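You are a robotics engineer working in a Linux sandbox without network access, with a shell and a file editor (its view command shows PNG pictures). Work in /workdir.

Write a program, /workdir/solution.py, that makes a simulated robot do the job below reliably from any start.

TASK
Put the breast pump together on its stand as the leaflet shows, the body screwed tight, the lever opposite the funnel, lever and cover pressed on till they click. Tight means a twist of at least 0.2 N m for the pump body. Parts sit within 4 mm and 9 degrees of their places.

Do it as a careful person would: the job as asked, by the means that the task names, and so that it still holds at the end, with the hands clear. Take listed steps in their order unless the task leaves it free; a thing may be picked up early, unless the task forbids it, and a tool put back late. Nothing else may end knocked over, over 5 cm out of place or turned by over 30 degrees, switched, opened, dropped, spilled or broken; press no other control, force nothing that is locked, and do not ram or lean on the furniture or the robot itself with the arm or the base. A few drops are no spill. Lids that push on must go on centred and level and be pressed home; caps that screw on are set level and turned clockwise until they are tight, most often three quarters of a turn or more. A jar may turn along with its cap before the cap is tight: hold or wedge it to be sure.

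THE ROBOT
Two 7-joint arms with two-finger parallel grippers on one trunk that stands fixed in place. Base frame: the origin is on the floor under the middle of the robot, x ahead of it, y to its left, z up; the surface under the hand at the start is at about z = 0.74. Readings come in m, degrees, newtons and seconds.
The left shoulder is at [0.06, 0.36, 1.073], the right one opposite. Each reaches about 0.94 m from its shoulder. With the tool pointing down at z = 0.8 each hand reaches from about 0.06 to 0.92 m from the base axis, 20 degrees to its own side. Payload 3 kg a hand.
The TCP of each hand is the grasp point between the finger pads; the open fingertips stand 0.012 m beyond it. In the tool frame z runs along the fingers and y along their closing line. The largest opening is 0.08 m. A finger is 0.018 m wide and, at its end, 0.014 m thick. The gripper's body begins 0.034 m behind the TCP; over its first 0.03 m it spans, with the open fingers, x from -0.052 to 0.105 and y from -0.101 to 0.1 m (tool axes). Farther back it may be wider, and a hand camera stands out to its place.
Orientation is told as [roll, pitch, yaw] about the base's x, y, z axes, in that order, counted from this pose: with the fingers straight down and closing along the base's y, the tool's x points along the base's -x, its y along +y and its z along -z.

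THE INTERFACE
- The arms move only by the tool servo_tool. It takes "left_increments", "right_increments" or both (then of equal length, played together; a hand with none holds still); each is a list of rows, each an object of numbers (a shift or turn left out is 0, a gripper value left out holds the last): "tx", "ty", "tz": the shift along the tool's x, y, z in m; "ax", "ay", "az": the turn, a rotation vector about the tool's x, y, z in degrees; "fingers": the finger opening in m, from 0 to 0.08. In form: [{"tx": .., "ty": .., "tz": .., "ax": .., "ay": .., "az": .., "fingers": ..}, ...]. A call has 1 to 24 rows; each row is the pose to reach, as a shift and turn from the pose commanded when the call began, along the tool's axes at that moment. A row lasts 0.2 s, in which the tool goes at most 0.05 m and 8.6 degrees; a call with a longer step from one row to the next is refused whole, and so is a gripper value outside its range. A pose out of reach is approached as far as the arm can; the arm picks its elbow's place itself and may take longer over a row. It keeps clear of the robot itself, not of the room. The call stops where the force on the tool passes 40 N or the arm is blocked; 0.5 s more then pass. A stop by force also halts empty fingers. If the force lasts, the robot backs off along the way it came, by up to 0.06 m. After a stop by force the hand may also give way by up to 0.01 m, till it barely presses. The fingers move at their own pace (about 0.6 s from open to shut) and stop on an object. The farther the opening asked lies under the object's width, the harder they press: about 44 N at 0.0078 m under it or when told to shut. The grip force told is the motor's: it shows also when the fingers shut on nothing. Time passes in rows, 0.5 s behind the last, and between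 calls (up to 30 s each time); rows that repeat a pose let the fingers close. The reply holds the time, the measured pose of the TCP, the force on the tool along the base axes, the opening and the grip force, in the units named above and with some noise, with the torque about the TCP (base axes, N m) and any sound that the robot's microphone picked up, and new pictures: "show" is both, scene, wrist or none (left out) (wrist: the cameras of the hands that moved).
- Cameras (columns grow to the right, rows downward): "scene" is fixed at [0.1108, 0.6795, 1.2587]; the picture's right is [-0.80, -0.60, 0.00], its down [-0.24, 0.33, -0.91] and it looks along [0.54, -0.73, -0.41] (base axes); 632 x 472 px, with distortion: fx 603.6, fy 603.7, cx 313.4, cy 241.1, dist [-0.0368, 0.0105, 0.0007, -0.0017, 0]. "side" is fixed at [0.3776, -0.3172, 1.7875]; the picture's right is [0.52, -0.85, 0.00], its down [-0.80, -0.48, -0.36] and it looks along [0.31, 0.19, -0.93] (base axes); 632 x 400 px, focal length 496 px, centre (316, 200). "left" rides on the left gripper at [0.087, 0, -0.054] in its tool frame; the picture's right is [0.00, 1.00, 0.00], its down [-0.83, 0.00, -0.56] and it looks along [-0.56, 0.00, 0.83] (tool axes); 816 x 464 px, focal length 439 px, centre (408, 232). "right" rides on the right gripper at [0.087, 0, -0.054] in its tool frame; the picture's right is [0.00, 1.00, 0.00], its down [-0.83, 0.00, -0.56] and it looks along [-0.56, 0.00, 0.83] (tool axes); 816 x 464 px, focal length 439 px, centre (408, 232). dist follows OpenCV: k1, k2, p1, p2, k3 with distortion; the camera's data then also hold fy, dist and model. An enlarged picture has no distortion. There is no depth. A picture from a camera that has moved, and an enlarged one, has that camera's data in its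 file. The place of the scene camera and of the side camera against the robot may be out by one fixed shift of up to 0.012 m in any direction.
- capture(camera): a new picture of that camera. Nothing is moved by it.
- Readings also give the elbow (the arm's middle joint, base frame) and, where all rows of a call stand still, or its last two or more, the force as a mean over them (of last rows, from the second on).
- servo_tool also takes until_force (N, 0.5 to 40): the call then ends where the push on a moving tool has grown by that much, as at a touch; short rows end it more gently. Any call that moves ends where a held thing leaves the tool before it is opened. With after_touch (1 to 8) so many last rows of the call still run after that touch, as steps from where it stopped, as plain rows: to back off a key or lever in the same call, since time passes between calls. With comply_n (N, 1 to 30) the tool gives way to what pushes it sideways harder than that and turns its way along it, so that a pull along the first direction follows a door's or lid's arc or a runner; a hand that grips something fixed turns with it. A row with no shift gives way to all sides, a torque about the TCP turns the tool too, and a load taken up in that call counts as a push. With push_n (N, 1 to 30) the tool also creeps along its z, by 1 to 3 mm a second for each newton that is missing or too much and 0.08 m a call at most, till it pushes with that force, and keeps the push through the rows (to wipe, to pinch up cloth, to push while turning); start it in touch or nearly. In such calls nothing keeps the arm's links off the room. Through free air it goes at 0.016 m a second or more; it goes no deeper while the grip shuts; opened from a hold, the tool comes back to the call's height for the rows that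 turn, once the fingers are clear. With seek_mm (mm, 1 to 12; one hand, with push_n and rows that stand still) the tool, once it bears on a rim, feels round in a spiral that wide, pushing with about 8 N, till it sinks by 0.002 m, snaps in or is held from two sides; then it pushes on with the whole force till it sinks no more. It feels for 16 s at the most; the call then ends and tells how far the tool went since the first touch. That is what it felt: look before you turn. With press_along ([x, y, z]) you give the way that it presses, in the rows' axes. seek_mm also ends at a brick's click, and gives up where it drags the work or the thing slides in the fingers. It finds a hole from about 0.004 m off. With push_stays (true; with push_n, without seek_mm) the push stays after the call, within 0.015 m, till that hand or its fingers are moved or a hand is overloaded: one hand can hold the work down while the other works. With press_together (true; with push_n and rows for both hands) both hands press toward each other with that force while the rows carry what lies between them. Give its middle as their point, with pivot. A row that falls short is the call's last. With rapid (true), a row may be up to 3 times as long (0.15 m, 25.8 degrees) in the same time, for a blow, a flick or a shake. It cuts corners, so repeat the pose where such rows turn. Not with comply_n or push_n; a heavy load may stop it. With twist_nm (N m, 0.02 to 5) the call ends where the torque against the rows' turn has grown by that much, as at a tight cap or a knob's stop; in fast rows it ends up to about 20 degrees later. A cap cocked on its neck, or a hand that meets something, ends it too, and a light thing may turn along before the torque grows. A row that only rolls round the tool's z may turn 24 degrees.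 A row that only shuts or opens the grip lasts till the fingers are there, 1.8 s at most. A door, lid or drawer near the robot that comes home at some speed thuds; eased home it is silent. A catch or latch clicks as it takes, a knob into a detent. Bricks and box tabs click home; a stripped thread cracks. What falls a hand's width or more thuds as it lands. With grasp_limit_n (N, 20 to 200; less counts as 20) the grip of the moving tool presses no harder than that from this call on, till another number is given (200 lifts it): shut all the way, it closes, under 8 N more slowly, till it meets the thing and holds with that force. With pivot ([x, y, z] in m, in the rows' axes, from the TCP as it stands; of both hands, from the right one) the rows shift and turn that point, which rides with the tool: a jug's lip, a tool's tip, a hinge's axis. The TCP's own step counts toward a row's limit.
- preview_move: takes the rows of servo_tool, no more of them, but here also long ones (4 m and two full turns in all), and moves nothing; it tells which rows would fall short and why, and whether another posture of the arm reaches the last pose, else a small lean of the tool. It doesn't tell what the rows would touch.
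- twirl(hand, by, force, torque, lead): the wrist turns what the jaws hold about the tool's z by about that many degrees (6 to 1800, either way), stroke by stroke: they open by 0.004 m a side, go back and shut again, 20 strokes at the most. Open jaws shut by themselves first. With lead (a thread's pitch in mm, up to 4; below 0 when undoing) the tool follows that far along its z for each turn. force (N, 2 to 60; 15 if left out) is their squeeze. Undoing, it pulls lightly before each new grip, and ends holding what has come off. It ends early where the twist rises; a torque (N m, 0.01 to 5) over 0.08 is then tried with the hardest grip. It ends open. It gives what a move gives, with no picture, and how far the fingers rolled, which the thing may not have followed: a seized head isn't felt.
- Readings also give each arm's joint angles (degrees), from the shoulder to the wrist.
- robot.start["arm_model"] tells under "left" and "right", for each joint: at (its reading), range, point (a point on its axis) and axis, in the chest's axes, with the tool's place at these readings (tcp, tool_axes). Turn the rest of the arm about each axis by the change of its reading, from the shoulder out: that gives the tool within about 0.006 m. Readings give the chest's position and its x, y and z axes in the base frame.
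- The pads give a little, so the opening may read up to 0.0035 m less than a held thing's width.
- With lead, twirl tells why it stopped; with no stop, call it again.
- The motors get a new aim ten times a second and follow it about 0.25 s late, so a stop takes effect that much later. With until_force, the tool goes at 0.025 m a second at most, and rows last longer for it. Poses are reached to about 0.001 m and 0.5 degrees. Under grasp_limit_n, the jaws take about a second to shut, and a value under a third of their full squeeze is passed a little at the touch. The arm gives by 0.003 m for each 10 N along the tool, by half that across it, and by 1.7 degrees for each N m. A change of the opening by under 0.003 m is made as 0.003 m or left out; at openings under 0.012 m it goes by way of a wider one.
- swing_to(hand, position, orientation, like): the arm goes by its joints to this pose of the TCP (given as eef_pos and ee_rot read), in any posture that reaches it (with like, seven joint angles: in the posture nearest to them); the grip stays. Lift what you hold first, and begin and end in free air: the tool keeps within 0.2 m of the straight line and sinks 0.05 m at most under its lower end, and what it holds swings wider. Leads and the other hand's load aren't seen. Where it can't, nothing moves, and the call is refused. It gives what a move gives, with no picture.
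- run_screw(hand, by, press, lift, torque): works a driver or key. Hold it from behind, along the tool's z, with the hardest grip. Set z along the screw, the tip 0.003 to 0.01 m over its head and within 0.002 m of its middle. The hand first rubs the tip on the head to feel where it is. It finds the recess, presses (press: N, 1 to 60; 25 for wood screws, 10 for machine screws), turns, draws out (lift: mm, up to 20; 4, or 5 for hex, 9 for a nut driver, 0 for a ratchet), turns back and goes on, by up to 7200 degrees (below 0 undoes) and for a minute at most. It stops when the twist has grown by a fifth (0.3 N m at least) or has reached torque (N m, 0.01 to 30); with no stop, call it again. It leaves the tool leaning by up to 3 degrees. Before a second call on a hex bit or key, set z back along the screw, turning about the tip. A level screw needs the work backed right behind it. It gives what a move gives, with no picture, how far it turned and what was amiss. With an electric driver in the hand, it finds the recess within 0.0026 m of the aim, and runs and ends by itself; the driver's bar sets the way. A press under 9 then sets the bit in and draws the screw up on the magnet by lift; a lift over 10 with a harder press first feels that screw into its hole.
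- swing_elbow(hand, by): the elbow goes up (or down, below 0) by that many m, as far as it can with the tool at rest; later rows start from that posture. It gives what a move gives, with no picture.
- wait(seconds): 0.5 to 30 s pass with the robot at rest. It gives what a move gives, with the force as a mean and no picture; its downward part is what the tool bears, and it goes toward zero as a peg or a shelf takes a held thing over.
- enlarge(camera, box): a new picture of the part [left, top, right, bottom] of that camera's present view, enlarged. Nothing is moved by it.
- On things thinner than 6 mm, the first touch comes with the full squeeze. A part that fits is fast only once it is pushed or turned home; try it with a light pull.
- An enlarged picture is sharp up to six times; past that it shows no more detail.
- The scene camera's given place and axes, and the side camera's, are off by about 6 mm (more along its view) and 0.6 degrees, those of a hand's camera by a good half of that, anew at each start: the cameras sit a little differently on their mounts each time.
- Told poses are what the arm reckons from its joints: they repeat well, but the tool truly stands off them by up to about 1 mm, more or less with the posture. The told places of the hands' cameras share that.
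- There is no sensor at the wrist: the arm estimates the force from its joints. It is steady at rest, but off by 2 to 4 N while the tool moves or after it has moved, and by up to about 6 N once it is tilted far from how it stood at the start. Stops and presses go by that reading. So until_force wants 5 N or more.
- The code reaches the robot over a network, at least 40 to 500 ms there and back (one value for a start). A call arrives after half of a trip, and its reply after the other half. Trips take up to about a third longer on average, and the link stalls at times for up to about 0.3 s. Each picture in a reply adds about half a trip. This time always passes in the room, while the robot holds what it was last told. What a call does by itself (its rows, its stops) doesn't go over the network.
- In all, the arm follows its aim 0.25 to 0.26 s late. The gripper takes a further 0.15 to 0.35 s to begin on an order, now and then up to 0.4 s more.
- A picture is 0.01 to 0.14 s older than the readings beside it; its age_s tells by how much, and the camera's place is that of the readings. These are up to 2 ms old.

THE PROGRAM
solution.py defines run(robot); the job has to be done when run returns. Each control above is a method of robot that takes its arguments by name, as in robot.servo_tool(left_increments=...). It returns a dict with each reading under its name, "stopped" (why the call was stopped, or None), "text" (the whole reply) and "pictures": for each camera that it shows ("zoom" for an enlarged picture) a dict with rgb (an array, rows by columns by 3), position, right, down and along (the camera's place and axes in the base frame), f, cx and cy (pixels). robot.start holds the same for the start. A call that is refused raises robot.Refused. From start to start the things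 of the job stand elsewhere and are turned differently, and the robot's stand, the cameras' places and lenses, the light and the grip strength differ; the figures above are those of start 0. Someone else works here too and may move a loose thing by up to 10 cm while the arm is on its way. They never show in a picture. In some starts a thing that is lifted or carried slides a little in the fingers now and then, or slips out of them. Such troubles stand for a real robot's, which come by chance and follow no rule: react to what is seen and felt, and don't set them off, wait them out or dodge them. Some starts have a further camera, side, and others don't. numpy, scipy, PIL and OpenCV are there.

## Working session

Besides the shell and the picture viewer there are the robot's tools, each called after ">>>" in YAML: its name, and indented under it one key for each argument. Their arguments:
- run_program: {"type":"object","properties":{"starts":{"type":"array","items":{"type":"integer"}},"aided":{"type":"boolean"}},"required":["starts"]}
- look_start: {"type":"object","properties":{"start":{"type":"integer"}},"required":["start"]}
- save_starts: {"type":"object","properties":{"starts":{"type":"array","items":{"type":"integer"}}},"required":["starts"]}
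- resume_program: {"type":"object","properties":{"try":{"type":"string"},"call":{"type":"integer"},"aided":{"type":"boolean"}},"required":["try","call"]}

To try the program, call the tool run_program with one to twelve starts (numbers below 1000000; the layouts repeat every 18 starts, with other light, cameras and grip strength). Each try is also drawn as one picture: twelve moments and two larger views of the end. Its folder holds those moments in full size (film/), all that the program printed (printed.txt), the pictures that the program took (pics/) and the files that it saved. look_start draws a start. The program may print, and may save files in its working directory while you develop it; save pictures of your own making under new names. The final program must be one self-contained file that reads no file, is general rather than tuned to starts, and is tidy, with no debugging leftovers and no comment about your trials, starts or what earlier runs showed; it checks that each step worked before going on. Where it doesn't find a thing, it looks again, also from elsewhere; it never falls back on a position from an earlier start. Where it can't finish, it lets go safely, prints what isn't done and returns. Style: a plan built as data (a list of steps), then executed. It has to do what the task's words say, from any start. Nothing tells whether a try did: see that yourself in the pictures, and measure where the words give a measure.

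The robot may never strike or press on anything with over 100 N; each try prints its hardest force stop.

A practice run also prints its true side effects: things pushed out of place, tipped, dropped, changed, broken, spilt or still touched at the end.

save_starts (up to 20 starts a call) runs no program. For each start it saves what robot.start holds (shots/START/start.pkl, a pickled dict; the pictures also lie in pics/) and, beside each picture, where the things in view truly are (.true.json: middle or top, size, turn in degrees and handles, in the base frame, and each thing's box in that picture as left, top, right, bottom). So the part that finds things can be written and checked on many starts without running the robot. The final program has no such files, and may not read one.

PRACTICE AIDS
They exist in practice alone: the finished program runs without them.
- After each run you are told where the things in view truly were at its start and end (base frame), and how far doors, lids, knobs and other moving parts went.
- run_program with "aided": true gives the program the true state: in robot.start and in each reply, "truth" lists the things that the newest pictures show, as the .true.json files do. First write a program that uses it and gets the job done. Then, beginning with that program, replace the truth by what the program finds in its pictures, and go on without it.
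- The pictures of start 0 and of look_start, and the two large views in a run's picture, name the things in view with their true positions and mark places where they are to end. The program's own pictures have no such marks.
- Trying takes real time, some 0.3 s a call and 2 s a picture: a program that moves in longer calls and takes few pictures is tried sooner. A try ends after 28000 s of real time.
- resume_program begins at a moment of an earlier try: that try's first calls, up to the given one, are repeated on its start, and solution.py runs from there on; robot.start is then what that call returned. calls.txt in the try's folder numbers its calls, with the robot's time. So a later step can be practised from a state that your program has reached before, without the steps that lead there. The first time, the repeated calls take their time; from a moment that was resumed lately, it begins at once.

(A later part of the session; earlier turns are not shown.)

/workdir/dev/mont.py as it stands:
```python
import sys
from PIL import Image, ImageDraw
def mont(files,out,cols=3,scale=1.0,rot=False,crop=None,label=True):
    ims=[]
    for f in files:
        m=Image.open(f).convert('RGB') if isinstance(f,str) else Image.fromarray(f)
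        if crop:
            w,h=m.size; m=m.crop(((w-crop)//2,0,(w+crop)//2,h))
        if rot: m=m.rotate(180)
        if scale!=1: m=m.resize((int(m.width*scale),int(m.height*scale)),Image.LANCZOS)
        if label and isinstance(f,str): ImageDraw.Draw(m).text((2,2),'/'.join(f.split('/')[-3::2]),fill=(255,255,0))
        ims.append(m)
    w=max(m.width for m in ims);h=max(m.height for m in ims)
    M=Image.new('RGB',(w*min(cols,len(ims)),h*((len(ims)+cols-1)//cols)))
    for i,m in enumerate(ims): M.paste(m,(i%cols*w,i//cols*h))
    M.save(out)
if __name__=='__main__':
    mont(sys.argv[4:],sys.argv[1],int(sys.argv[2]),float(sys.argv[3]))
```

```bash
cd /workdir && cat src/c_fit.py && cat src/f_hand.py
```

```text
# ------------------------------------------------------------------ fitting outlines to pictures

def slack(shift, rise, lean, spin):
    """How far a pose is expected to be off: sideways and upward in mm, leaning and spinning in degrees."""
    return np.array([shift * MM, shift * MM, rise * MM, lean * DEG, lean * DEG, spin * DEG])


FIXED = slack(1e-3, 1e-3, 1e-3, 1e-3)
STANDING = slack(8, 0.4, 0.2, 15)
LYING = slack(8, 1.5, 4, 15)
LOOSE = slack(5, 5, 8, 8)
IN_STAND = slack(3, 0.7, 1, 8)
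ON_SEAT = slack(2, 3, 3, 8)
POSTURE = slack(0.5, 0.5, 0.06, 0.06)
MOUNT = slack(4, 4, 0.5, 0.5)


@dataclass(eq=False)
class Camera:
    """Holds the correction from a camera's told pose to its true one."""
    mount: np.ndarray = field(default_factory=lambda: np.eye(4))


class View:
    def __init__(self, picture, camera, blockers=(), play=POSTURE):
        self.picture, self.camera, self.blockers, self.play = picture, camera, list(blockers), play
        self.f, self.middle = picture["f"], np.array([picture["cx"], picture["cy"]]) - 0.5
        axes = Rotation.from_matrix(np.c_[picture["right"], picture["down"], picture["along"]]).as_matrix()
        self.told = frame(picture["position"], axes)
        self.size = np.array(picture["rgb"].shape[1::-1])
        self.nudge = np.eye(4)

    @property
    def pose(self):
        return self.told @ self.camera.mount @ self.nudge

    @cached_property
    def tones(self):
        return np.log(cv2.GaussianBlur(np.asarray(self.picture["rgb"], np.float32), (0, 0), 0.7) + 120)

    @cached_property
    def grain(self):
        return np.median(norm(self.tones[2::4, ::4] - self.tones[:-2:4, ::4]))

    def project(self, points):
        local = carry(inv(self.pose), np.atleast_2d(points))
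        depth = np.maximum(local[:, 2], 1e-3)
        return self.middle + self.f * local[:, :2] / depth[:, None], depth

    def covers(self, pixels, border=3):
        return ((pixels > border) & (pixels < self.size - 1 - border)).all(-1)


class Trace:
    """A thing's outline in one view, and the picture's edges found across it."""

    def __init__(self, thing, view, others, reach, spacing=1):
        self.thing, self.view = thing, view
        eye, form = view.pose[:3, 3], thing.pose @ thing.squash
        local, tangents = thing.shape.outline(spot(inv(form), eye), spacing)
        points = carry(form, local)
        pixels, depth = view.project(points)
        along = view.project(carry(form, local + tangents * 0.1 * MM))[0] - pixels
        seen = np.flatnonzero(view.covers(pixels) & (norm(along) * depth > 0.02 * MM * view.f))
        for other in view.blockers + [t for t in others if t is not thing]:
            if len(seen):
                seen = seen[~other.hides(points[seen] + unit(eye - points[seen]) * MM, eye)]
        self.local, self.pixels = carry(thing.squash, local[seen]), pixels[seen]
        self.across = unit(along[seen])[:, ::-1] * [1, -1]
        self.scale = depth[seen] / view.f
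        if len(seen):
            self.offsets, self.strength = self.edges(int(np.clip(reach / np.median(self.scale), 5, 70)))

    def edges(self, span, keep=6):
        steps = np.arange(-span - 2, span + 3)
        line = self.pixels[:, None] + steps[:, None] * self.across[:, None]
        sideways = (self.across[:, ::-1] * [1, -1] * np.clip(0.35 * MM / self.scale, 0.5, 2)[:, None])[:, None]
        tones = np.mean([cv2.remap(self.view.tones, (line + k * sideways).astype(np.float32), None, cv2.INTER_CUBIC,
                                   borderMode=cv2.BORDER_REPLICATE) for k in range(-2, 3)], axis=0)
        slope = norm(tones[:, 2:] - tones[:, :-2])
        low, mid, high = slope[:, :-2], slope[:, 1:-1], slope[:, 2:]
        floor = 3 * self.view.grain + 0.012 + 0.35 * ndimage.maximum_filter1d(mid, 9, axis=1)
        strength = np.where((mid > low) & (mid >= high), mid ** 3 / (mid ** 3 + floor ** 3), 0)
        offsets = steps[2:-2] + np.clip(0.5 * (high - low) / np.maximum(2 * mid - low - high, 1e-9), -0.5, 0.5)
        best = np.argsort(-strength, axis=1)[:, :keep]
        return np.take_along_axis(offsets, best, 1), np.take_along_axis(strength, best, 1)

    def misses(self, blur):
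        """The outline's points now, how far the edges lie from them, and how well each edge matches."""
        points = carry(self.thing.pose, self.local)
        pixels = self.view.project(points)[0]
        moved = ((pixels - self.pixels) * self.across).sum(1)
        miss = (self.offsets - moved[:, None]) * self.scale[:, None]
        blur = np.hypot(blur, 0.5 * self.scale)
        return points, pixels, miss, self.strength * np.exp(-0.5 * (miss / blur[:, None]) ** 2), blur

    def pull(self, blur):
        points, pixels, miss, match, blur = self.misses(blur)
        total = match.sum(1)
        slant = ((pixels - self.view.middle) * self.across).sum(1) / self.view.f
        direction = np.c_[self.across, -slant] @ self.view.pose[:3, :3].T
        return points, direction, (match * miss).sum(1) / (total + 1e-9), 0.15 * total / (total + 0.15) / blur ** 2

    def support(self):
        return self.misses(0.4 * MM)[3].max(1)


def fit(groups, views, others=(), reach=6 * MM, spacing=1, cameras=(), anchors=(), rounds=3):
    """Moves groups of things, given as (things, slack), till their outlines lie on the views' edges.

    Listed cameras have their mounts corrected too; anchors are (thing, view) pairs known to be in place.
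    Returns the traces of the things.
    """
    owner = {thing: k for k, (things, _) in enumerate(groups) for thing in things}
    blocks = list(range(len(groups))) + list(views) + list(cameras)
    columns = {block: np.arange(6 * k, 6 * k + 6) for k, block in enumerate(blocks)}
    prior = np.concatenate([s for _, s in groups] + [v.play for v in views] + [MOUNT] * len(cameras)) ** -2.0
    gone = np.zeros(len(prior))
    scene = list(owner) + [thing for thing in others if thing not in owner]
    for view in views:
        view.nudge = np.eye(4)
    for lap in range(rounds):
        span = max(reach / 2 ** lap, 1.5 * MM)
        traces = [Trace(thing, view, scene, span, spacing) for thing in owner for view in views
                  if view.covers(view.project(carry(thing.pose, thing.shape.points[::40]))[0]).any()]
        traces = [t for t in traces + [Trace(thing, view, (), span) for thing, view in anchors] if len(t.local) > 5]
        for blur in np.geomspace(span / 2.5, max(span / 10, 0.2 * MM), 7):
            pivots = [things[0].centre for things, _ in groups]
            matrix, vector = np.diag(prior), -prior * gone
            for k, (things, _) in enumerate(groups):
                if all(thing.shape.round for thing in things):
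                    spin = np.r_[0, 0, 0, things[0].pose[:3, 2]]
                    matrix[np.ix_(columns[k], columns[k])] += 1e7 * np.outer(spin, spin)
            for trace in traces:
                points, direction, miss, weight = trace.pull(blur)
                eye = trace.view.pose
                by_eye = -np.c_[direction @ eye[:3, :3], np.cross(points - eye[:3, 3], direction) @ eye[:3, :3]]
                terms = {trace.view.camera: by_eye, trace.view: by_eye}
                if trace.thing in owner:
                    k = owner[trace.thing]
                    terms[k] = np.c_[direction, np.cross(points - pivots[k], direction)]
                used = np.concatenate([columns[block] for block in terms if block in columns])
                slopes = np.hstack([term for block, term in terms.items() if block in columns])
                matrix[np.ix_(used, used)] += slopes.T @ (slopes * weight[:, None])
                vector[used] += slopes.T @ (weight * miss)
            step = 1.4 * np.linalg.solve(matrix, vector)
            gone += step
            for thing, k in owner.items():
                thing.pose = twist(step[columns[k]], pivots[k]) @ thing.pose
            for view in views:
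                view.nudge = view.nudge @ twist(step[columns[view]])
            for camera in cameras:
                camera.mount = camera.mount @ twist(step[columns[camera]])
    return traces


def support(traces, things):
    """The share of the things' visible outlines that lies on edges."""
    matches = np.concatenate([np.zeros(3)] + [trace.support() for trace in traces if trace.thing in things])
    return matches.mean()


def nudges(size):
    return [np.eye(4)] + [frame(sign * size * axis) for axis in (X, Y) for sign in (-1, 1)]


def refit(things, play, views, others, changes, enough=0.6):
    """Fits a group from several changes of its pose, till one is supported well enough; keeps the best."""
    starts, best = [thing.pose for thing in things], (-1, None)
    for change, reach in [(changes[0], 2.5 * MM)] + [(change, 6 * MM) for change in changes]:
        for thing, start in zip(things, starts):
            thing.pose = change @ start
        found = support(fit([(things, play)], views, others, reach), things)
        if found > best[0] + 0.025:
            best = found, [thing.pose for thing in things]
        if best[0] > enough:
            break
    for thing, pose in zip(things, best[1]):
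        thing.pose = pose
    return best[0]


# ------------------------------------------------------------------ the hands

HOVER = 0.075


class Setback(Exception):
    """Something didn't go as planned. The step is tried again after a fresh look."""


class Unreachable(Setback):
    """No hand can take a part from where it lies."""


class Refusal(Setback):
    """The robot refused a call, and nothing moved."""


def straight(start, end, stride):
    shift, spin = difference(start, end)
    count = int(max(norm(shift) / stride, norm(spin) / min(8, 600 * stride))) + 1
    return [start @ twist(np.r_[shift, spin * DEG] * (k + 1) / count) for k in range(count)]


def between(start, end, step):
    return np.linspace(start, end, int(np.abs(end - start).max() / step) + 2)[1:]


def close_to(pose, other, millimetres, degrees):
    shift, spin = difference(pose, other)
    return norm(shift) < millimetres * MM and norm(spin) < degrees


class Hand:
    """An arm with its gripper and its camera.

    `aim` is the pose last commanded and `tool` the one read. `load` is the part carried, `hold` its pose in the
    tool's axes, and `girth` the free width of what is gripped. A hand that is `busy` doesn't make way.
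    `mishaps` are the poses at which a grip has failed.
    """

    def __init__(self, call, name, start):
        self.call, self.name, self.side = call, name, 1 if name == "left" else -1
        self.arm = Arm(start["arm_model"][name], frame(start["chest position"], np.transpose(start["chest axes"])))
        self.camera, self.other, self.busy, self.mishaps = Camera(), None, False, []
        self.load, self.hold, self.girth = None, None, 0
        self.read(start)
        self.aim = self.tool
        self.finder = View(start["pictures"][name], self.camera)
        self.eye = inv(self.tool) @ self.finder.told

    def read(self, reply):
        position, angles, self.joints, self.width, self.force, self.torque = (
            np.array(reply[f"{self.name}_{key}"], float)
            for key in ("eef_pos", "ee_rot", "joint angles", "grip_width", "contact_force", "ft_torque"))
        self.squeeze = reply[f"{self.name}_grasp_force"]  # dev
        self.force = np.array(reply.get(f"{self.name}_mean force", self.force), float)
        self.tool = tool_pose(position, angles)
        if self.load:
            self.load.pose = self.tool @ self.hold
            if self.load.shape.soft and self.girth > 0.02:
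                squeezed, across = min((self.width + 0.5 * MM) / self.girth, 1), unit(self.hold[1] * (1, 1, 0, 0))
                self.load.squash = np.eye(4) - (1 - squeezed) * np.outer(across, across)

    def take_on(self, thing):
        self.load, self.hold = thing, inv(self.tool) @ thing.pose

    def forget(self):
        if self.load:
            self.load.squash = np.eye(4)
        self.load = None

    def servo(self, poses, opening=None, **options):
        """Runs through the poses, a row each. Returns why the arm stopped early, or None."""
        for first in range(0, len(poses), 20):
            batch = poses[first:first + 20]
            rows = [dict(zip(("tx", "ty", "tz", "ax", "ay", "az"), np.concatenate(difference(self.aim, pose)).tolist()))
                    for pose in batch]
            if opening is not None:
                rows[0]["fingers"] = float(opening)
            stopped = self.call("servo_tool", **{f"{self.name}_increments": rows}, **options)["stopped"]
            if stopped:
                return stopped
            self.aim = batch[-1]
        return None

    def slide(self, goal, stride=0.03, **options):
        return self.servo(straight(self.aim, goal, stride), **options)

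    def move(self, goal, stride=0.03, **options):
        """Goes straight to a pose in free air."""
        for _ in range(3):
            stopped = self.slide(goal, stride, **options)
            if stopped:
                raise Setback(f"the {self.name} arm was stopped: {stopped}")
            if close_to(self.tool, goal, 2, 1):
                return
            self.servo([self.aim])
            if close_to(self.tool, goal, 2, 1):
                return
            self.aim = self.tool
        if not close_to(self.tool, goal, 5, 2.5):
            raise Setback(f"the {self.name} arm fell short")

    def go(self, joints):
        """Goes to a posture. Rows let the elbow wander when the tool turns far, so such ways are swung."""
        tools = self.arm.tools(between(self.joints, joints, 1.5))
        far = not close_to(self.tool, tools[-1], 500, 20) or abs(joints[2] - self.joints[2]) > 15
        try:
            stopped = self.swing(tools[-1], joints) if far else self.follow(tools)
        except Refusal:
            stopped = self.follow(tools)
        if stopped:
            raise Setback(f"the {self.name} arm was stopped: {stopped}")

    def swing(self, tool, joints):
        stopped = self.call("swing_to", hand=self.name, position=tool[:3, 3].tolist(),
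                            orientation=tool_angles(tool).tolist(), like=joints.tolist())["stopped"]
        self.aim = self.tool if stopped else tool
        return stopped

    def follow(self, tools):
        rows = [self.aim]
        for tool, following in zip(tools, [*tools[1:], None]):
            if following is None or not close_to(rows[-1], following, 39, 7.9):
                rows += straight(rows[-1], tool, 0.04)
        return self.servo(rows[1:])

    def set_fingers(self, width, **options):
        """Opens or shuts the fingers. A stop by force cancels the order, so it is then given again."""
        if all(self.servo([self.aim], width, **options) for _ in range(3)):
            raise Setback(f"the {self.name} hand's fingers are blocked")

    def grip(self, girth, shape):
        self.girth = girth
        self.set_fingers(0, grasp_limit_n=30 if shape.soft else 200)

    def open(self, width):
        self.forget()
        self.set_fingers(width)
        self.girth = 0

    def draw_back(self, distance):
        self.slide(self.arm.behind(self.aim, self.joints, 0.02)[0], 0.01)
        self.slide(self.arm.behind(self.aim, self.joints, distance - 0.02)[0])
        self.busy = False

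    def let_go(self, distance=HOVER, opening=0):
        """Takes the strain off the arm, opens the fingers and draws them back."""
        if not close_to(self.aim, self.tool, 1, 1):
            self.slide(self.tool, 3 * MM)
        self.open(max(opening, eased(self.girth), eased(self.width + 2 * MM)))
        self.draw_back(distance)

    def hull(self):
        """Points on the gripper and its load, in the tool's axes."""
        points = [thing.points for thing in gripper(np.eye(4), self.width)]
        if self.load:
            points.append(carry(self.hold, self.load.shape.points))
        return thinned(np.vstack(points), 0.02)

    def cloud(self, joints=None):
        """Points on the whole arm, as it stands or in another posture."""
        joints = np.atleast_2d(self.joints if joints is None else joints)
        ball = unit(np.array([corner for corner in box(*[(-1, 0, 1)] * 3) if any(corner)], float))
        links = self.arm.spheres(joints)[:, :, None] + Arm.RADII[:, None, None] * ball
        return np.vstack([links.reshape(-1, 3), carry(self.arm.tools(joints), self.hull()).reshape(-1, 3)])

    def unseen(self, shape, grasps):
        """For each grasp, the share of the shape that would be out of the camera's view."""
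        local = carry(inv(grasps @ self.eye), shape.points[::len(shape.points) // 40])
        return (np.abs(local[..., :2]) * self.finder.f > local[..., 2:] * self.finder.size / 2).any(-1).mean(1)

    def as_view(self, picture, play):
        blockers = fingers(self.tool, self.width) + gripper(self.other.tool, self.other.width)
        return View(picture, self.camera, blockers, play)

    def look(self):
        return self.as_view(self.call("capture", camera=self.name)["pictures"][self.name], POSTURE)

    def zoom(self, points, border=12 * MM, play=FIXED):
        """An enlarged view of some points."""
        self.finder.told, self.finder.nudge, size = self.tool @ self.eye, np.eye(4), self.finder.size
        pixels, depth = self.finder.project(points)
        spread = border * self.finder.f / np.median(depth)
        low, high = np.clip(pixels.min(0) - spread, 0, size), np.clip(pixels.max(0) + spread, 0, size)
        span = size * np.clip(((high - low) / size).max(), 1 / 6, 1)
        corner = np.clip((low + high - span) / 2, 0, size - span)
        reply = self.call("enlarge", camera=self.name, box=np.r_[corner, corner + span].astype(int).tolist())
        return self.as_view(reply["pictures"]["zoom"], play)
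```

```bash
cd /workdir && cat src/h_fetch.py && cat src/b_shapes.py; ls -d runs/061* 2>/dev/null | head -3; ls; cat dev/rg.sh; cat dev/sum.sh
```

```text
# ------------------------------------------------------------------ getting a part into the right hand

ROUNDABOUT = 12


def runs(costs):
    """For each grasp, the least cost among those that differ from it only by the turn round the band."""
    return np.repeat(costs.reshape(-1, len(SPINS)).min(1), len(SPINS))


def cheapest(choices):
    return min(choices, key=lambda choice: choice[0], default=[np.inf])


class Handling(Bench):
    def holder(self):
        return next((hand for hand in self.hands if hand.load), None)

    def taking(self, hand, name, wanted=0, pose=None):
        """What it costs, for each grasp with a finite cost in `wanted`, to take a part from its own pose or another."""
        part, grasps = self.things[name], grasps_of(name)
        tools = (part.pose if pose is None else pose) @ grasps.poses
        slant, roll = angle(tools[:, :3, 2], -Z), np.abs(90 - angle(tools[:, :3, 1], Z))
        costs = np.where((slant < 62) & (roll < 40), (slant / 35) ** 2 + (roll / 20) ** 2, np.inf)
        costs += grasps.costs + 6 * hand.unseen(part.shape, grasps.poses) ** 2
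        costs += np.where(np.isfinite(wanted), 0, np.inf)
        return self.appraise(hand, tools, opened(grasps.widths), costs, self.cloud(part))

    def setting(self, hand, name, goals):
        """What it costs, for each grasp, to set a part in its place. Several goals differ only by their spin."""
        grasps, cloud = grasps_of(name), self.cloud(self.things[name])
        costs = self.appraise(hand, goals[0] @ grasps.poses, eased(grasps.widths), grasps.seating, cloud, 0)[1]
        return (runs(costs) if len(goals) > 1 else costs) + grasps.costs

    def unhandiness(self, name, setting, pose):
        """What it costs to take a part from a pose straight to its place, up to the cost of a roundabout way."""
        direct = [(self.taking(hand, name, costs, pose)[1] + costs).min() for hand, costs in setting.items()]
        return min(ROUNDABOUT, *direct)

    def bringing(self, hand, goals, costs=0):
        """The least cost of putting the load at one of the goals, the tool's pose there and the posture before it."""
        tools, costs = goals @ inv(hand.hold), costs + np.zeros(len(goals))
        joints, costs = self.appraise(hand, tools, eased(hand.girth), costs, self.cloud(), -3 * MM)
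        return cheapest(zip(costs + np.abs(joints - hand.joints).max(1) / 300, tools, joints))

    def fetch(self, name, goals, hands):
        """Gets a part into a hand that can then set it at a goal. Returns that hand, its pose and posture."""
        grasps = grasps_of(name)
        for _ in range(8):
            setting = {hand: self.setting(hand, name, goals) if hand in hands else grasps.costs + np.inf
                       for hand in self.hands}
            if not np.isfinite(list(setting.values())).any():
                raise Setback(f"the {name}'s place can't be reached")
            hand = self.holder() or self.pick(name, setting)
            if hand:
                held = hand.hold @ grasps.poses[np.isfinite(setting[hand])]
                cost, tool, joints = self.bringing(hand, goals)
                if np.isfinite(cost) and ((norm(held[:, :3, 3]) < 0.015) & (angle(held[:, :3, 2], Z) < 25)).any():
                    return hand, tool, joints
                if not self.hand_over(hand, name, setting[hand.other]):
                    self.put_aside(hand, partial(self.unhandiness, name, setting))
        raise Setback(f"no good hold on the {name} was found")

    def pick(self, name, setting):
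        """Picks a part up: to set it in its place, else to pass it on, else to lay it somewhere handier."""
        part, grasps, choices = self.things[name], grasps_of(name), []
        for hand in self.hands:
            joints, costs = self.taking(hand, name, setting[hand])
            k = np.argmin(costs + setting[hand])
            choices.append((costs[k] + setting[hand][k], hand, k, joints[k]))
        for hand in self.hands if cheapest(choices)[0] > ROUNDABOUT else ():
            joints, costs = self.taking(hand, name)
            order = np.argsort(costs)[:np.isfinite(costs).sum()]
            choices += [(20 + costs[k], hand, k, joints[k]) for k in order[:1]]
            for k in order[grasps.poses[order, 2, 2] > -0.6][:120]:
                taken = self.alongside(name, grasps.poses[k], grasps.widths[k], setting[hand.other]).min()
                choices.append((4 + costs[k] + taken, hand, k, joints[k]))
        cost, hand, k, joints = cheapest(choices)
        log("fetch", name, hand.name, cost, grasps.widths[k], grasps.poses[k][:3, 3] * 1000, grasps.poses[k][:3, 2], [s.min() for s in setting.values()])
        if not np.isfinite(cost):
            raise Unreachable(f"the {name} can't be reached")
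        self.travel(hand, backed(part.pose @ grasps.poses[k], HOVER), joints, opened(grasps.widths[k]))
        if not self.inspect(hand, part):
            return None
        self.close_on(hand, part.pose @ grasps.poses[k], grasps.widths[k], part.shape)
        hand.take_on(part)
        up = Z if part.points[:, 2].min() < TABLE + 0.08 else part.pose[:3, 2]
        hand.move(frame(0.012 * up) @ hand.aim, 6 * MM)
        hand.move(hand.arm.toward(hand.aim, hand.joints, 0.05 * up)[0], 0.02)
        self.check_load(hand, self.close_views([hand], part.points))
        return hand

    def close_on(self, hand, tool, width, shape):
        hand.mishaps.append(tool)
        hand.move(backed(tool, 0.04), opening=opened(width))
        stopped = hand.slide(tool, 5 * MM, until_force=14)
        if stopped and not close_to(hand.tool, tool, 3, 3):
            raise Setback(f"the {hand.name} hand met something on its way to a part")
        hand.grip(width, shape)
        log("grip", hand.width * 1000, width * 1000, difference(tool, hand.tool)[0] * 1000, hand.squeeze)
        if not (0.3 if shape.soft else 0.6) * width - 2 * MM < hand.width < width + 9 * MM:
            hand.open(opened(width))
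            raise Setback(f"the {hand.name} hand didn't get hold of a part")
        hand.mishaps.pop()

    def check_load(self, hand, views):
        """Measures how the load sits in the fingers."""
        part, tool = hand.load, hand.tool
        slips = [np.eye(4)] + [turn(tool[:3, 1], tilt, tool[:3, 3]) for tilt in (-12, 12, -25, 25, -45, 45)]
        slips += [frame(sign * 6 * MM * tool[:3, k]) for k in (0, 2) for sign in (-1, 1)]
        slips += [turn(tool[:3, k], tilt, tool[:3, 3]) for k in (0, 2) for tilt in (-15, 15)]
        found = refit([part], LOOSE, views, self.things.values(), slips)
        log("in hand", found, difference(hand.hold, inv(hand.tool) @ part.pose)[0] * 1000, difference(hand.hold, inv(hand.tool) @ part.pose)[1], shot(views, [part], self))
        if found < 0.33:
            raise Setback("the part in the hand can't be made out")
        hand.take_on(part)

    def alongside(self, name, held, width, costs):
        """Adds to the grasps' costs how near they bring the gripper to one that holds the part already."""
        grasps, costs = grasps_of(name), np.where(costs < costs.min() + 3, costs, np.inf)
        holder = thinned(np.vstack([thing.points for thing in gripper(held, width)]), 7 * MM)
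        for back in (0, 0.03):
            live = np.isfinite(costs)
            room = finger_room(backed(grasps.poses[live], back), opened(grasps.widths[live]), holder).min(0)
            costs[live] += np.where(room > 6 * MM, 6 * np.exp(-np.abs(room) / 0.008), np.inf)
        return costs

    def meeting(self, giver, grasp):
        """Where the giver holds its load out so that the other hand can take it by the grasp."""
        taker, held = giver.other, inv(giver.hold)
        across = unit(held[:3, 2] - grasp[:3, 2])
        shared = unit(np.cross(across, np.cross(held[:3, 2] + grasp[:3, 2] + 0.01 * held[:3, 0], across)))
        local = inv(frame(giver.load.shape.centre, np.c_[np.cross(across, shared), across, shared]))
        level = frame(rotation=np.c_[giver.side * X, -giver.side * Y, -Z])
        turns = np.array([turn(Z, yaw) @ turn(X, roll) @ turn(Y, pitch) @ level @ local
                          for yaw, roll, pitch in box((-30, 0, 30), (-25, 0, 25), (-50, -25, 0, 20))])
        obstacles = cKDTree(self.cloud())
        places = [place for place in box((0.44, 0.53, 0.62), (-0.18, -0.09, 0, 0.09, 0.18), (0.9, 0.97, 1.08))
                  if obstacles.query(place)[0] > 0.11]
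        poses = np.concatenate([frame(place) @ turns for place in places])
        tools = poses @ held, poses @ grasp
        (giving, one), (taking, two) = giver.arm.solve(tools[0]), taker.arm.solve(tools[1])
        costs = one + two + taker.arm.solve(backed(tools[1], HOVER), taking)[1] / 4 + 8 * poses[:, 2, 3]
        for room, k in itertools.product((0.059, 0.045), np.argsort(costs)[:min(600, np.isfinite(costs).sum())]):
            if (giver.arm.gaps(giving[[k]], taker.cloud(taking[k])) > 0.04
                    and self.clearances(giver, giving[[k]], obstacles) > room
                    and self.clearances(taker, taking[[k]], obstacles) > room):
                log("meeting", costs[k], poses[k][:3, 3], giving[k], taking[k])
                return tools[0][k], giving[k], taking[k]
        return None

    def hand_over(self, giver, name, setting):
        """Passes the load to the other hand, if that can then set it in its place. Tells whether it did."""
        taker, part, grasps = giver.other, giver.load, grasps_of(name)
        costs = self.alongside(name, inv(giver.hold), giver.girth, setting)
        cost, grasp, width = cheapest(zip(costs, grasps.poses, grasps.widths))
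        log("hand over", cost, grasp[:3, 0])
        meeting = np.isfinite(cost) and self.meeting(giver, grasp)
        if not meeting:
            return False
        tool, giving, taking = meeting
        self.travel(giver, tool, giving)
        giver.busy = True
        self.travel(taker, backed(part.pose @ grasp, HOVER), taking, opened(width))
        self.check_load(giver, self.close_views([giver, taker], part.points))
        self.close_on(taker, part.pose @ grasp, width, part.shape)
        giver.open(opened(giver.girth))
        taker.take_on(part)
        giver.draw_back(HOVER)
        self.check_load(taker, self.close_views([taker, giver], part.points))
        return True

    def free_spot(self, part):
        """A place on the table that both arms reach well, with room round it."""
        spots = np.vstack([part.centre[:2], np.mgrid[0.38:0.76:0.01, -0.26:0.27:0.01].reshape(2, -1).T])
        free, inland = cKDTree(self.cloud(part)[:, :2]).query(spots)[0], self.inland(spots)
        reach = np.max([norm(spots - hand.arm.points[0, :2]) for hand in self.hands], axis=0)
        merit = (np.minimum(free, 0.15) + 0.3 * np.minimum(inland, 0.15) - 1.5 * norm(spots - (0.55, 0)) ** 2
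                 - 3 * np.maximum(reach - 0.73, 0) - (np.minimum(free, inland) < part.shape.radius + 0.015))
        merit[0] += 0.025
        return frame(np.r_[spots[np.argmax(merit)], TABLE])

    def lay_down(self, hand, tool, joints):
        """Lowers the load till the table bears it, and lets go."""
        part = hand.load
        self.travel(hand, frame(0.07 * Z) @ tool, joints)
        unloaded = hand.force
        hand.move(frame(0.025 * Z) @ tool, 0.015)
        hand.slide(tool, 4 * MM, until_force=14)
        self.push(hand, -Z, 5, unloaded, hand.tool[2, 3] - tool[2, 3] + 3 * MM)
        hand.let_go()
        part.pose = frame((TABLE - part.points[:, 2].min()) * Z) @ part.pose

    def put_aside(self, hand, unhandiness=lambda pose: 0):
        """Lays the load on a free spot: upright if it can, else in another rest, else as it hangs."""
        shape, place, goals, costs = hand.load.shape, self.free_spot(hand.load), [], []
        hanging = frame(rotation=FINGERS_DOWN) @ hand.hold
        hanging = frame(-np.r_[spot(hanging, shape.centre)[:2], carry(hanging, shape.points)[:, 2].min()]) @ hanging
        for rest, spin in itertools.product(shape.rests + [hanging], SPINS[::4]):
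            rolls = SPINS if shape.round and rest is not hanging and abs(rest[2, 2]) < 0.999 else SPINS[:1]
            cost = 12 + ROUNDABOUT if rest is hanging else 3 * (rest[2, 2] < 0.999) + unhandiness(place @ spin @ rest)
            goals, costs = goals + list(place @ spin @ rest @ rolls), costs + [cost] * len(rolls)
        slant = angle((goals @ inv(hand.hold))[:, :3, 2], -Z)
        costs = costs + np.where(slant < 65, (slant / 35) ** 2, np.inf)
        cost, tool, joints = self.bringing(hand, goals, costs)
        log("aside", cost, place[:3, 3])
        if not np.isfinite(cost):
            raise Setback("there is no room to put a part down")
        self.lay_down(hand, tool, joints)

    def push(self, hand, direction, force, unloaded, farthest):
        """Leans along a direction till the arm bears that force or something clicks."""
        start, clicks = hand.tool[:3, 3], self.clicks
        for _ in range(25):
            missing, gone = force - (unloaded - hand.force) @ direction, (hand.tool[:3, 3] - start) @ direction
            log("push", force - missing, gone * 1000, "give", (hand.aim - hand.tool)[:3, 3] @ direction * 1000, hand.force - unloaded, hand.width * 1000)
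            if missing < 2 or gone > farthest or self.clicks > clicks:
                break
            goal = frame(min(0.33 * missing, 3) * MM * direction) @ hand.aim
            if hand.servo(straight(hand.aim, goal, MM) + [goal] * 2):
                break


# ------------------------------------------------------------------ the parts

PORT = frame(np.array([52, 0, 69.2]) * MM) @ turn(Y, 45)
HANDLE = [(-23.2, 15.9), (-37, 15.1), (-48.8, 7), (-57, -9.6), (-61, -33.6), (-60.5, -55), (-63.7, -72)]

SHAPES = {
    "leaflet": Shape([Hull(box((-96, -92), (-210, 210), (3,)) + box((64, 68), (-210, 210), (265,))),
                      Hull(box((-94, 96), (-210, 210), (0, 2)))], "white", round=False, step=6 * MM),
    "block": Shape([Hull(box((-28, 28), (-90, 90), (0, 22)))], "wood", round=False, step=3 * MM),
    "post": Shape([Hull(box((-34, 34), (-38, 38), (0, 8))), Lathe([(0, 8), (21, 8), (21, 92), (19.5, 94), (0, 94)])],
                  "wood", round=False, step=2.5 * MM),
    "stand": Shape([Lathe([(0, 0), (57.8, 0), (57.9, 6.5), (32, 10), (32, 44.6), (30.8, 46), (29.5, 46), (27.1, 42.5),
                           (27.1, 12), (0, 12)])], "purple", step=3 * MM),
    "bottle": Shape([Lathe([(0, 0), (23.5, 0), (26.5, 3.3), (26.5, 68.5), (25.2, 71.5), (18.5, 80), (18.5, 94),
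                            (16, 94), (16, 80), (0, 80)])], "white", soft=True),
    "valve": Shape([Lathe([(0, 0), (13.7, 0), (15.2, 2), (15.2, 12), (18, 12), (18, 14), (8, 14), (8, 23.5), (5.9, 24),
                           (5.9, 3), (0, 3)])], "yellow", step=1.5 * MM),
    "body": Shape([Lathe([(20, 0), (23.4, 0), (23.4, 16.7), (22, 18), (13, 18), (13, 58), (25, 58), (25, 70), (22, 70),
                          (22, 80), (18.9, 80), (18.9, 62), (9, 62), (9, 16), (20, 16)]),
                   Lathe([(0, -56.5), (12.5, -56.5), (12.5, -20), (13.4, -20), (13.4, 0), (11.7, 0), (10.1, -2.5),
                          (10.1, -20), (0, -20)], PORT)], "white", round=False),
    "diaphragm": Shape([Lathe([(0, 0), (16.3, 0), (18.2, 2.5), (18.2, 16), (21.5, 16), (21.5, 23), (20.5, 24),
                               (16.4, 24), (14, 19.7), (14, 4.3), (0, 4.3)])], "green", soft=True),
    "stem": Shape([Lathe([(0, 0), (13.3, 0), (13.3, 3), (6, 3), (6, 41.2), (3.7, 45.7), (0, 45.7)])],
                  "yellow", step=1.5 * MM),
    "lever": Shape([Lathe([(23.4, 0), (25.5, 0), (25.5, 21.3), (24, 22.8), (6.8, 22.8), (6.8, 19), (22.3, 19),
                           (22.3, 2)])] + rod(HANDLE, 8.2, 16), "purple", round=False),
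    "funnel": Shape([Lathe([(7.4, 0), (8.5, 0), (9.8, 2), (9.8, 18), (12.5, 18), (12.5, 30.5), (27.9, 51), (29.9, 51),
                            (29.9, 53), (27.9, 53), (27.9, 59), (26, 59), (26, 53), (7.4, 29)])], "white"),
    "cushion": Shape([Lathe([(4.5, 0), (5.9, 0), (6.8, 1.6), (6.8, 14), (24.4, 37.4), (24.4, 44), (22, 44), (22, 40),
                             (4.5, 17)])], "pink", soft=True),
    "cover": Shape([Lathe([(28.5, 0), (31, 0), (31, 9), (30, 10), (9, 10), (9, 22), (7.5, 24), (0, 24), (0, 7),
                           (28.5, 7)])], "white"),
}
FIXTURES = ("leaflet", "block", "post")
PERCHES = {"lever": [frame((21 * MM, 0, 75 * MM))]}

# The gripper in the tool's axes. A finger is drawn with its pad at y = 0.
PAD = Shape([Hull(box((-8.4, 8.4), (0, 9.5), (-5.2, 9.7)) + box((-6.1, 6.1), (0, 9.5), (12,)))], step=0.7 * MM)
FINGER = Shape([Hull(box((-9, 9), (0, 14.5), (-5.5, 10)) + box((-7, 7), (0, 14.5), (12,))),
                Hull(box((-9, 9), (8.5, 16), (-5.5,)) + box((-10.5, 10.5), (12, 26), (-21, -36)))])
PALM = Shape([Hull(box((-18, 18), (-101, 101), (-34,)) + box((-27, 27), (-104, 104), (-80, -102))),
              Hull(box((-53, -27), (-22, 22), (-84, -44))),
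              Hull(box((72,), (-14, 14), (-62,)) + box((94,), (-14, 14), (-46,)) + box((108,), (-14, 14), (-67,))
                   + box((87,), (-14, 14), (-83,))),
              Hull(box((82,), (-7, 7), (-76, -64)) + box((25,), (-7, 7), (-102, -90))),
              Lathe([(0, -150), (46, -150), (46, -100), (33, -92), (0, -92)]),
              Hull(box((-25, 25), (-90, 90), (-135, -102)))], step=4 * MM)


def fingers(tool, width, shape=FINGER):
    return [Thing(shape, tool @ turn(Z, side) @ frame(Y * width / 2)) for side in (0, 180)]


def gripper(tool, width):
    return fingers(tool, width) + [Thing(PALM, tool)]


runs/061_start176
runs/061_start177
runs/061_start178
dev
pics
runs
shots
solution.py
src
start0
tmp
#!/bin/bash
# rg.sh try from to [width]
awk -v a=$2 -v b=$3 '/^#/{n=substr($1,2)+0} n>=a&&n<=b' /workdir/runs/$1/log.txt | grep -v ' find (' | cut -c1-${4:-170}
#!/bin/bash
for d in $(ls -d /workdir/runs/$1_start* | sort -t t -k3 -n); do echo "== $(basename $d) $(grep -c STEP $d/log.txt) $(tail -1 $d/log.txt)"; grep -B${2:-0} "SETBACK\|Error" $d/log.txt | cut -c1-200 | head -${3:-8}; done
```

```bash
cd /workdir && dev/rg.sh 061_start182 540 700 220; grep -n "" runs/061_start182/calls.txt | sed -n '596,640p' | cut -c1-220; cat dev/build.py; ls dev
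```

```text
#540 1064s push 0.532 1.33 give -0.216 [0.57 0.8 -0.21] 54.5
#541 1066s push 2.64 1.97 give 0.944 [1.3 1.8 1.5] 54.5
#542 1068s push 3.59 2.04 give 1.98 [2.3 1.8 2.2] 54.5
#543 1069s push 5.79 2.58 give 2.23 [3.8 2.9 3.4] 54.5
#543 1069s pushed 0 [-2.5 0.3 0.2]
#545 1070s in hand 0.577 [-0.26 0.48 0.09] [0.17 0.25 -0] v545.jpg
#545 1070s measure (0.648) pump [-0.64 -0.09 -0.65] [-0.17 -0.01 0.12] 0.774 hold [0.54 0.01 -0.09] v545.jpg
#545 1070s seen [-1.37 0.16 0.39]
#551 1084s watch right 0.41 (0.41 [0.62 0.02 1.07] [-0 -20.8 120.1])
#555 1088s review funnel 0.53 (0.512) [-0.7 0.29 0.28] 0.998 v555.jpg
#555 1088s STEP insert cushion 0
#555 1088s fetch cushion left 1.04 0.0488 [-0 0 49.5] [0 -0 -1] (0.927 inf)
#559 1098s inspect 0.864 [708.9 362.8 761.7] v559.jpg
#562 1106s grip 21.2 48.8 [-0.09 0.29 -1.23] 32.2
#565 1109s in hand 0.659 [-0.6 0.8 2] [-0.83 -0.13 -0.01] v565.jpg
#567 1114s brace right 136 0 2.44 [68.7] 2.44
#572 1124s grip 51.7 53 [0.13 -0 -0.63] 32
#574 1126s in hand 0.655 [-0.11 -0.03 -0.17] [-0.34 0.29 -0.01] v574.jpg
#574 1126s measure (0.528) pump [0.04 -0.2 -0.4] [-0.1 0.41 -0.55] 0.541 hold [0.05 -0.1 0.17] v574.jpg
#574 1126s last funnel 0.44 (0)
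#574 1126s line up [1.5 0.2 -11.6] [0.16 0.12 -0]
#576 1130s in hand 0.675 [0.24 -0.28 0.27] [0.17 -0.15 -0.01] v576.jpg
#576 1130s measure (0.514) pump [0.2 0.14 -0.24] [-0.06 0.07 -0.09] 0.625 hold [-0.33 -0.02 -0.28] v576.jpg
#576 1130s last funnel 0.448 (0)
#576 1130s line up [0.06 0.02 0.35] [0.01 0.27 0]
#578 1138s push 2.48 0 give 0.468 [1.5 1.8 1.1] 32.2
#579 1140s push 5.64 0.26 give 1.37 [2.3 4 3.6] 47.4
#579 1140s pushed 0 [0.51 0.52 0.31]
#581 1141s in hand 0.742 [-0.45 0.44 -1.43] [1.3 0.45 -0] v581.jpg
#581 1141s measure (0.559) pump [-0.12 -1.13 -0.54] [0.46 -0.45 0.18] 0.301 hold [0.64 -0.02 1.43] v581.jpg
#581 1141s seen [-0.23 1.47 1.05]
#587 1153s watch right 0.441 (0.441 [0.62 0.02 1.07] [-0 -20.8 120.1])
#591 1157s review cushion 0.777 (0.531 0.548 [-0.88 0.49 0.18]) [0.4 0.1 2.1] 0.00721 v591.jpg
#591 1157s STEP insert cover 0
#591 1157s fetch cover left 0.864 0.018 [-0 0 22.5] [0 -0 -1] (0.366 inf)
#597 1172s inspect 0.842 [773.1 114.9 751.3] v597.jpg
#600 1180s grip 16.6 18 [0.19 0.29 -0.36] 32.3
#603 1183s in hand 0.819 [0.29 0.12 0.16] [-0.04 0.06 -0] v603.jpg
#605 1188s brace right 133 0 2.51 [52.6] 2.51
#610 1200s grip 52.2 53 [0.24 -0.24 -0.19] 31.4
#612 1202s in hand 0.767 [0.6 -0.1 -2.4] [-0.17 -0.9 0.01] v612.jpg
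#612 1202s measure (0.61) pump [-0.23 -0.52 -0.21] [0.13 -0.11 0.5] 0.11 hold [-0.6 0 2.4] v612.jpg
#612 1202s last cushion 0.673 (0)
#612 1202s line up [-1.7 -0.3 -8.5] [-0.05 0.72 0]
#614 1206s in hand 0.69 [0.17 0.13 -0.13] [0.36 0.1 0] v614.jpg
#614 1206s measure (0.621) pump [0.26 0.39 -0.14] [-0.07 0.05 0.04] 0.113 hold [-0.16 0.15 0.13] v614.jpg
#614 1206s last cushion 0 ()
#614 1206s line up [0.11 0.7 0.43] [-0.25 -0.08 0]
#616 1212s push 2.36 0 give 0.665 [-0.9 4.2 1.3] 16.6
#617 1214s push 6.93 0.521 give 3.14 [2.4 4.9 4.8] 16.6
#618 1216s push 10.7 1.64 give 5.02 [4.2 6.2 8.2] 16.6
#619 1218s push 15.4 1.82 give 7.85 [6.5 7.7 12.2] 16.6
#620 1221s TEXT servo_tool heard: snap
#620 1221s push 17.8 2.95 give 9.71 [7.3 8.3 14.8] 16.6
#620 1221s pushed 1 [-2.6 0.2 0.3]
#627 1232s watch right 0.434 (0.434 [0.61 -0.04 1.12] [-0 -20.8 105.1])
#631 1236s lost 0.239 v631.jpg
#631 1236s SETBACK the pump isn't where it was
#673 1311s survey leaflet(927 175 873 0) block(609 325 751 0) post(689 -220 787 0) stand(489 98 763 0) bottle(490 100 801 1) valve(491 99 847 1) body(505 110 875 1) diaphragm(490 99 910 1) stem(491 99 926 2) lever(474 86
596:596 1173.4 s enlarge
597:597 1175.1 s servo_tool
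598:598 1178.0 s servo_tool
599:599 1179.7 s servo_tool
600:600 1181.4 s servo_tool
601:601 1183.0 s servo_tool
602:602 1183.5 s enlarge
603:603 1186.6 s swing_to
604:604 1187.8 s servo_tool
605:605 1192.2 s swing_to
606:606 1193.9 s servo_tool
607:607 1195.7 s servo_tool
608:608 1198.4 s servo_tool
609:609 1200.5 s servo_tool
610:610 1202.0 s servo_tool
611:611 1202.5 s enlarge
612:612 1206.0 s servo_tool
613:613 1206.5 s enlarge
614:614 1209.7 s servo_tool
615:615 1211.9 s servo_tool
616:616 1213.9 s servo_tool
617:617 1216.4 s servo_tool
618:618 1218.4 s servo_tool
619:619 1220.6 s servo_tool
620:620 1222.4 s servo_tool
621:621 1224.2 s servo_tool
622:622 1225.8 s servo_tool
623:623 1227.2 s servo_tool
624:624 1228.7 s servo_tool
625:625 1230.1 s servo_tool
626:626 1232.0 s servo_tool
627:627 1234.6 s swing_to
628:628 1236.2 s servo_tool
629:629 1236.7 s enlarge
630:630 1237.5 s enlarge
631:631 1243.3 s servo_tool
632:632 1245.0 s servo_tool
633:633 1246.5 s servo_tool
634:634 1247.7 s servo_tool
635:635 1249.4 s servo_tool
636:636 1250.8 s servo_tool
637:637 1254.2 s swing_to
638:638 1256.0 s servo_tool
639:639 1256.5 s capture
640:640 1260.7 s swing_to
"""build.py [-r try call] [-e experiment.py] | final"""
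import sys,glob,pickle,base64,zlib,re
src=''.join(open(f).read() for f in sorted(glob.glob('/workdir/src/[a-z]_*.py'))); a=sys.argv[1:]
if a==['final']:
    src=''.join(l for l in src.splitlines(True) if not re.match(r'\s*log\(',l) and not l.rstrip().endswith('# dev'))
else:
    src+=open('/workdir/dev/tail.py').read()
    if '-r' in a:
        t,n=a[a.index('-r')+1],int(a[a.index('-r')+2]); st,S=pickle.load(open(f'/workdir/runs/{t}/states.pkl','rb'))
        src+='RESUME = pickle.loads(zlib.decompress(base64.b64decode(%r)))\n'%base64.b64encode(zlib.compress(pickle.dumps(dict(start=st,state=S[n],n=n))))
    if '-e' in a: src+=open(a[a.index('-e')+1]).read()
compile(src,'s','exec'); open('/workdir/solution.py','w').write(src); print(len(src.splitlines()),'lines')
base0.py
build.py
collect.py
drop.py
dry.py
e1.py
e2.py
e_.py
ed.py
lg.sh
mont.py
rect.py
rg.sh
see.py
st.py
sum.sh
t1.py
t10.py
t11.py
t12.py
t13.py
t14.py
t15.py
t16.py
t17.py
t18.py
t19.py
t2.py
t20.py
t21.py
t22.py
t23.py
t24.py
t25.py
t26.py
t27.py
t28.py
t29.py
t3.py
t30.py
t31.py
t32.py
t33.py
t34.py
t35.py
t36.py
t37.py
t38.py
t39.py
t4.py
t40.py
t41.py
t42.py
t43.py
t44.py
t45.py
t46.py
t47.py
t48.py
t49.py
t5.py
t50.py
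t51.py
t6.py
t7.py
t8.py
t9.py
tail.py
util.py
v1.py
v2.py
v3.py
v4.py
x1.py
x2.py
x3.py
x4.py
x5.py
x6.py
x7.py
x8.py
```

```bash
cd /workdir && cat dev/util.py; cat dev/devhead.py 2>/dev/null | head -150; cat dev/x8.py
```

```text
import sys,glob,pickle,types,json,time
sys.path.insert(0,'/workdir/dev')
from mont import mont
import rect
def source(pat='[a-y]_*.py'): return ''.join(open(f).read() for f in sorted(glob.glob('/workdir/src/'+pat)))
open('/workdir/tmp/sol.py','w').write(source()+'\nLOG=[]\ndef log(*a): LOG.append(a)\n'); sys.path.insert(0,'/workdir/tmp')
import sol
from sol import *
np.set_printoptions(precision=2,suppress=True,linewidth=200)
HANDS=('left','right')
def short(n): return n.split()[-1]
def truth(s): return {short(k):v for k,v in rect.truth(s%18).items()}
def draw(view,things,others=(),up=1,crop=None):
    im=cv2.resize(np.ascontiguousarray(view.picture['rgb']),None,fx=up,fy=up,interpolation=cv2.INTER_CUBIC)
    P=[]
    for t in things:
        tr=Trace(t,view,list(things)+list(others),2*MM)
        if not len(tr.local): continue
        for p,s in zip(tr.pixels,tr.support()):
            q=((p+.5)*up-.5).round().astype(int); im[q[1]:q[1]+2,q[0]:q[0]+2]=(0,255,0) if s>.4 else (255,0,0);P.append(q)
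    if crop and P:
        c=(np.min(P,0)+np.max(P,0))/2; h=max(np.ptp(P,axis=0).max()*1.15,40)
        im=cv2.resize(cv2.getRectSubPix(im,(int(h),int(h)),tuple(map(float,c))),(crop,crop),interpolation=cv2.INTER_AREA if h>crop else cv2.INTER_CUBIC)
    return im
def true_poses(n,t):
    sh=SHAPES[n]; c=np.array(t['centre'])
    if t['tilt']<3:
        yaw=t['yaw']+(180 if n=='body' else 90)
        T=turn(Z,yaw); p=c-spot(T,sh.centre); p[2]=t['foot_top_z'][0]; return [frame(p)@T]
    out=[]
    for r in sh.rests:
        if abs(angle(r[:3,2],Z)-t['tilt'])<8:
            for flip in ((180,) if n=='body' else (0,180)):
                T=turn(Z,t['yaw']+flip-bearing(r[:3,0]))@r; out.append(frame([c[0],c[1],TABLE])@T)
    return out
def tool_of(r,h): return frame(r[h+'_eef_pos'],Rotation.from_euler('xyz',r[h+'_ee_rot'],degrees=True).as_matrix()@np.diag([-1.,1,-1]))
def load9(s):
    out=pickle.load(open(f'runs/009_start{s}/survey.pkl','rb'));Zs,F=pickle.load(open(f'runs/009_start{s}/zooms.pkl','rb'))
    for z in Zs+F: z[-1]['rgb']=cv2.imdecode(z[-1]['rgb'],1)
    return out,Zs,F
def loadb(s):
    P,M,N=pickle.load(open('tmp/bundle.pkl','rb'))[s]
    out,Zs,F=load9(s); cams={h:Camera(M[h]) for h in HANDS}
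    th={n:Thing(SHAPES[n],p) for n,p in P.items()}
    zv=[(short(n),View(p,cams[h],fingers(tool_of(out[k],h),.08))) for k,h,n,p in Zs]
    for (n,v),g in zip(zv,N): v.nudge=g
    wide=[View(out[k]['pictures'][h],cams[h],fingers(tool_of(out[k],h),.08)) for k in range(1,5) for h in HANDS]
    return th,zv,wide,cams,out,F
def world(s):
    T=truth(s); W={n:Thing(SHAPES[n],true_poses(n,t)[0]) for n,t in T.items()}
    if 'leaflet' not in W: W['leaflet']=Thing(SHAPES['leaflet'],frame((.97,.1,TABLE)))
    return W
def replay(t):
    """call number -> picture dict, and the states"""
    st,S=pickle.load(open(f'runs/{t}/states.pkl','rb'))
    calls=[l.split() for l in open(f'runs/{t}/calls.txt') if l[0].isdigit()]
    ns=[int(c[0]) for c in calls if c[3] in('enlarge','capture')]
    fs=[f for f in sorted(glob.glob(f'runs/{t}/pics/*.png'),key=lambda f:int(f.split('/')[-1].split('_')[0])) if '/000_' not in f]
    return dict(zip(ns[-len(fs):],fs)),S,st
def view_at(R,n,play=FIXED):
    P,S,st=R; d=json.load(open(P[n][:-3]+'json')); d['rgb']=cv2.imread(P[n])[...,::-1].copy(); s=S[n-1]
    k=int(np.argmin([norm(spot(h['aim'],np.array([.087,0,-.054]))-d['position']) for h in s['hands']]))
    h,o=s['hands'][k],s['hands'][1-k]
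    return View(d,Camera(h['mount']),fingers(h.get('tool',h['aim']),h.get('width',.035))+gripper(o.get('tool',o['aim']),o.get('width',.035)),play)
def things_at(R,n): return {k:Thing(SHAPES[k],p) for k,p in R[1][n]['things'].items()}
def bench_at(t,n):
    st,S=pickle.load(open(f'runs/{t}/states.pkl','rb')); s=S[n]
    for h in HANDS: st['pictures'][h]['rgb']=np.zeros((464,816,3),np.uint8)
    j=Assembly(types.SimpleNamespace(start=st,Refused=KeyError))
    j.things={k:Thing(SHAPES[k],p) for k,p in s['things'].items()}; j.pump=s['pump']
    j.fitter=j.hands[s['extra']['fitter']=='right']
    top=np.zeros(CELLS[::-1]); top[50:520,50:300]=1; j.table_top=ndimage.distance_transform_edt(top)*CELL
    for h,d in zip(j.hands,s['hands']):
        h.aim,h.camera.mount,h.hold,h.busy,h.tool,h.width,h.joints=(d[k] for k in('aim','mount','hold','busy','tool','width','joints'))
        h.girth=d.get('girth',0); h.load=j.things[d['load'][0]] if d['load'] else None
    return j
def EXPERIMENT(robot):
    insert = Assembly.insert
    skip = {"cushion"} if robot.start["left_eef_pos"][0] * 1e4 // 1 % 2 else {"funnel", "lever"}
    log("skip", sorted(skip))
    def pretend(self, name):
        if name in skip and self.pump[-1] not in pretended:
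            skip.remove(name); pretended.add(name); log("PRETEND", name)
            self.things["ghost " + name] = Thing(SHAPES[name], self.things[name].pose)
            self.things[name].pose = self.home(name); self.pump.append(name)
        else:
            pretended.discard(name); insert(self, name)
    pretended = set()
    survey = Assembly.survey
    def clean(self):
        self.things = {k: v for k, v in self.things.items() if k in SHAPES}; survey(self)
    Assembly.survey = clean
    PLAN[:] = [(pretend if a is insert else a, n) for a, n in PLAN]
    _run(robot)
```

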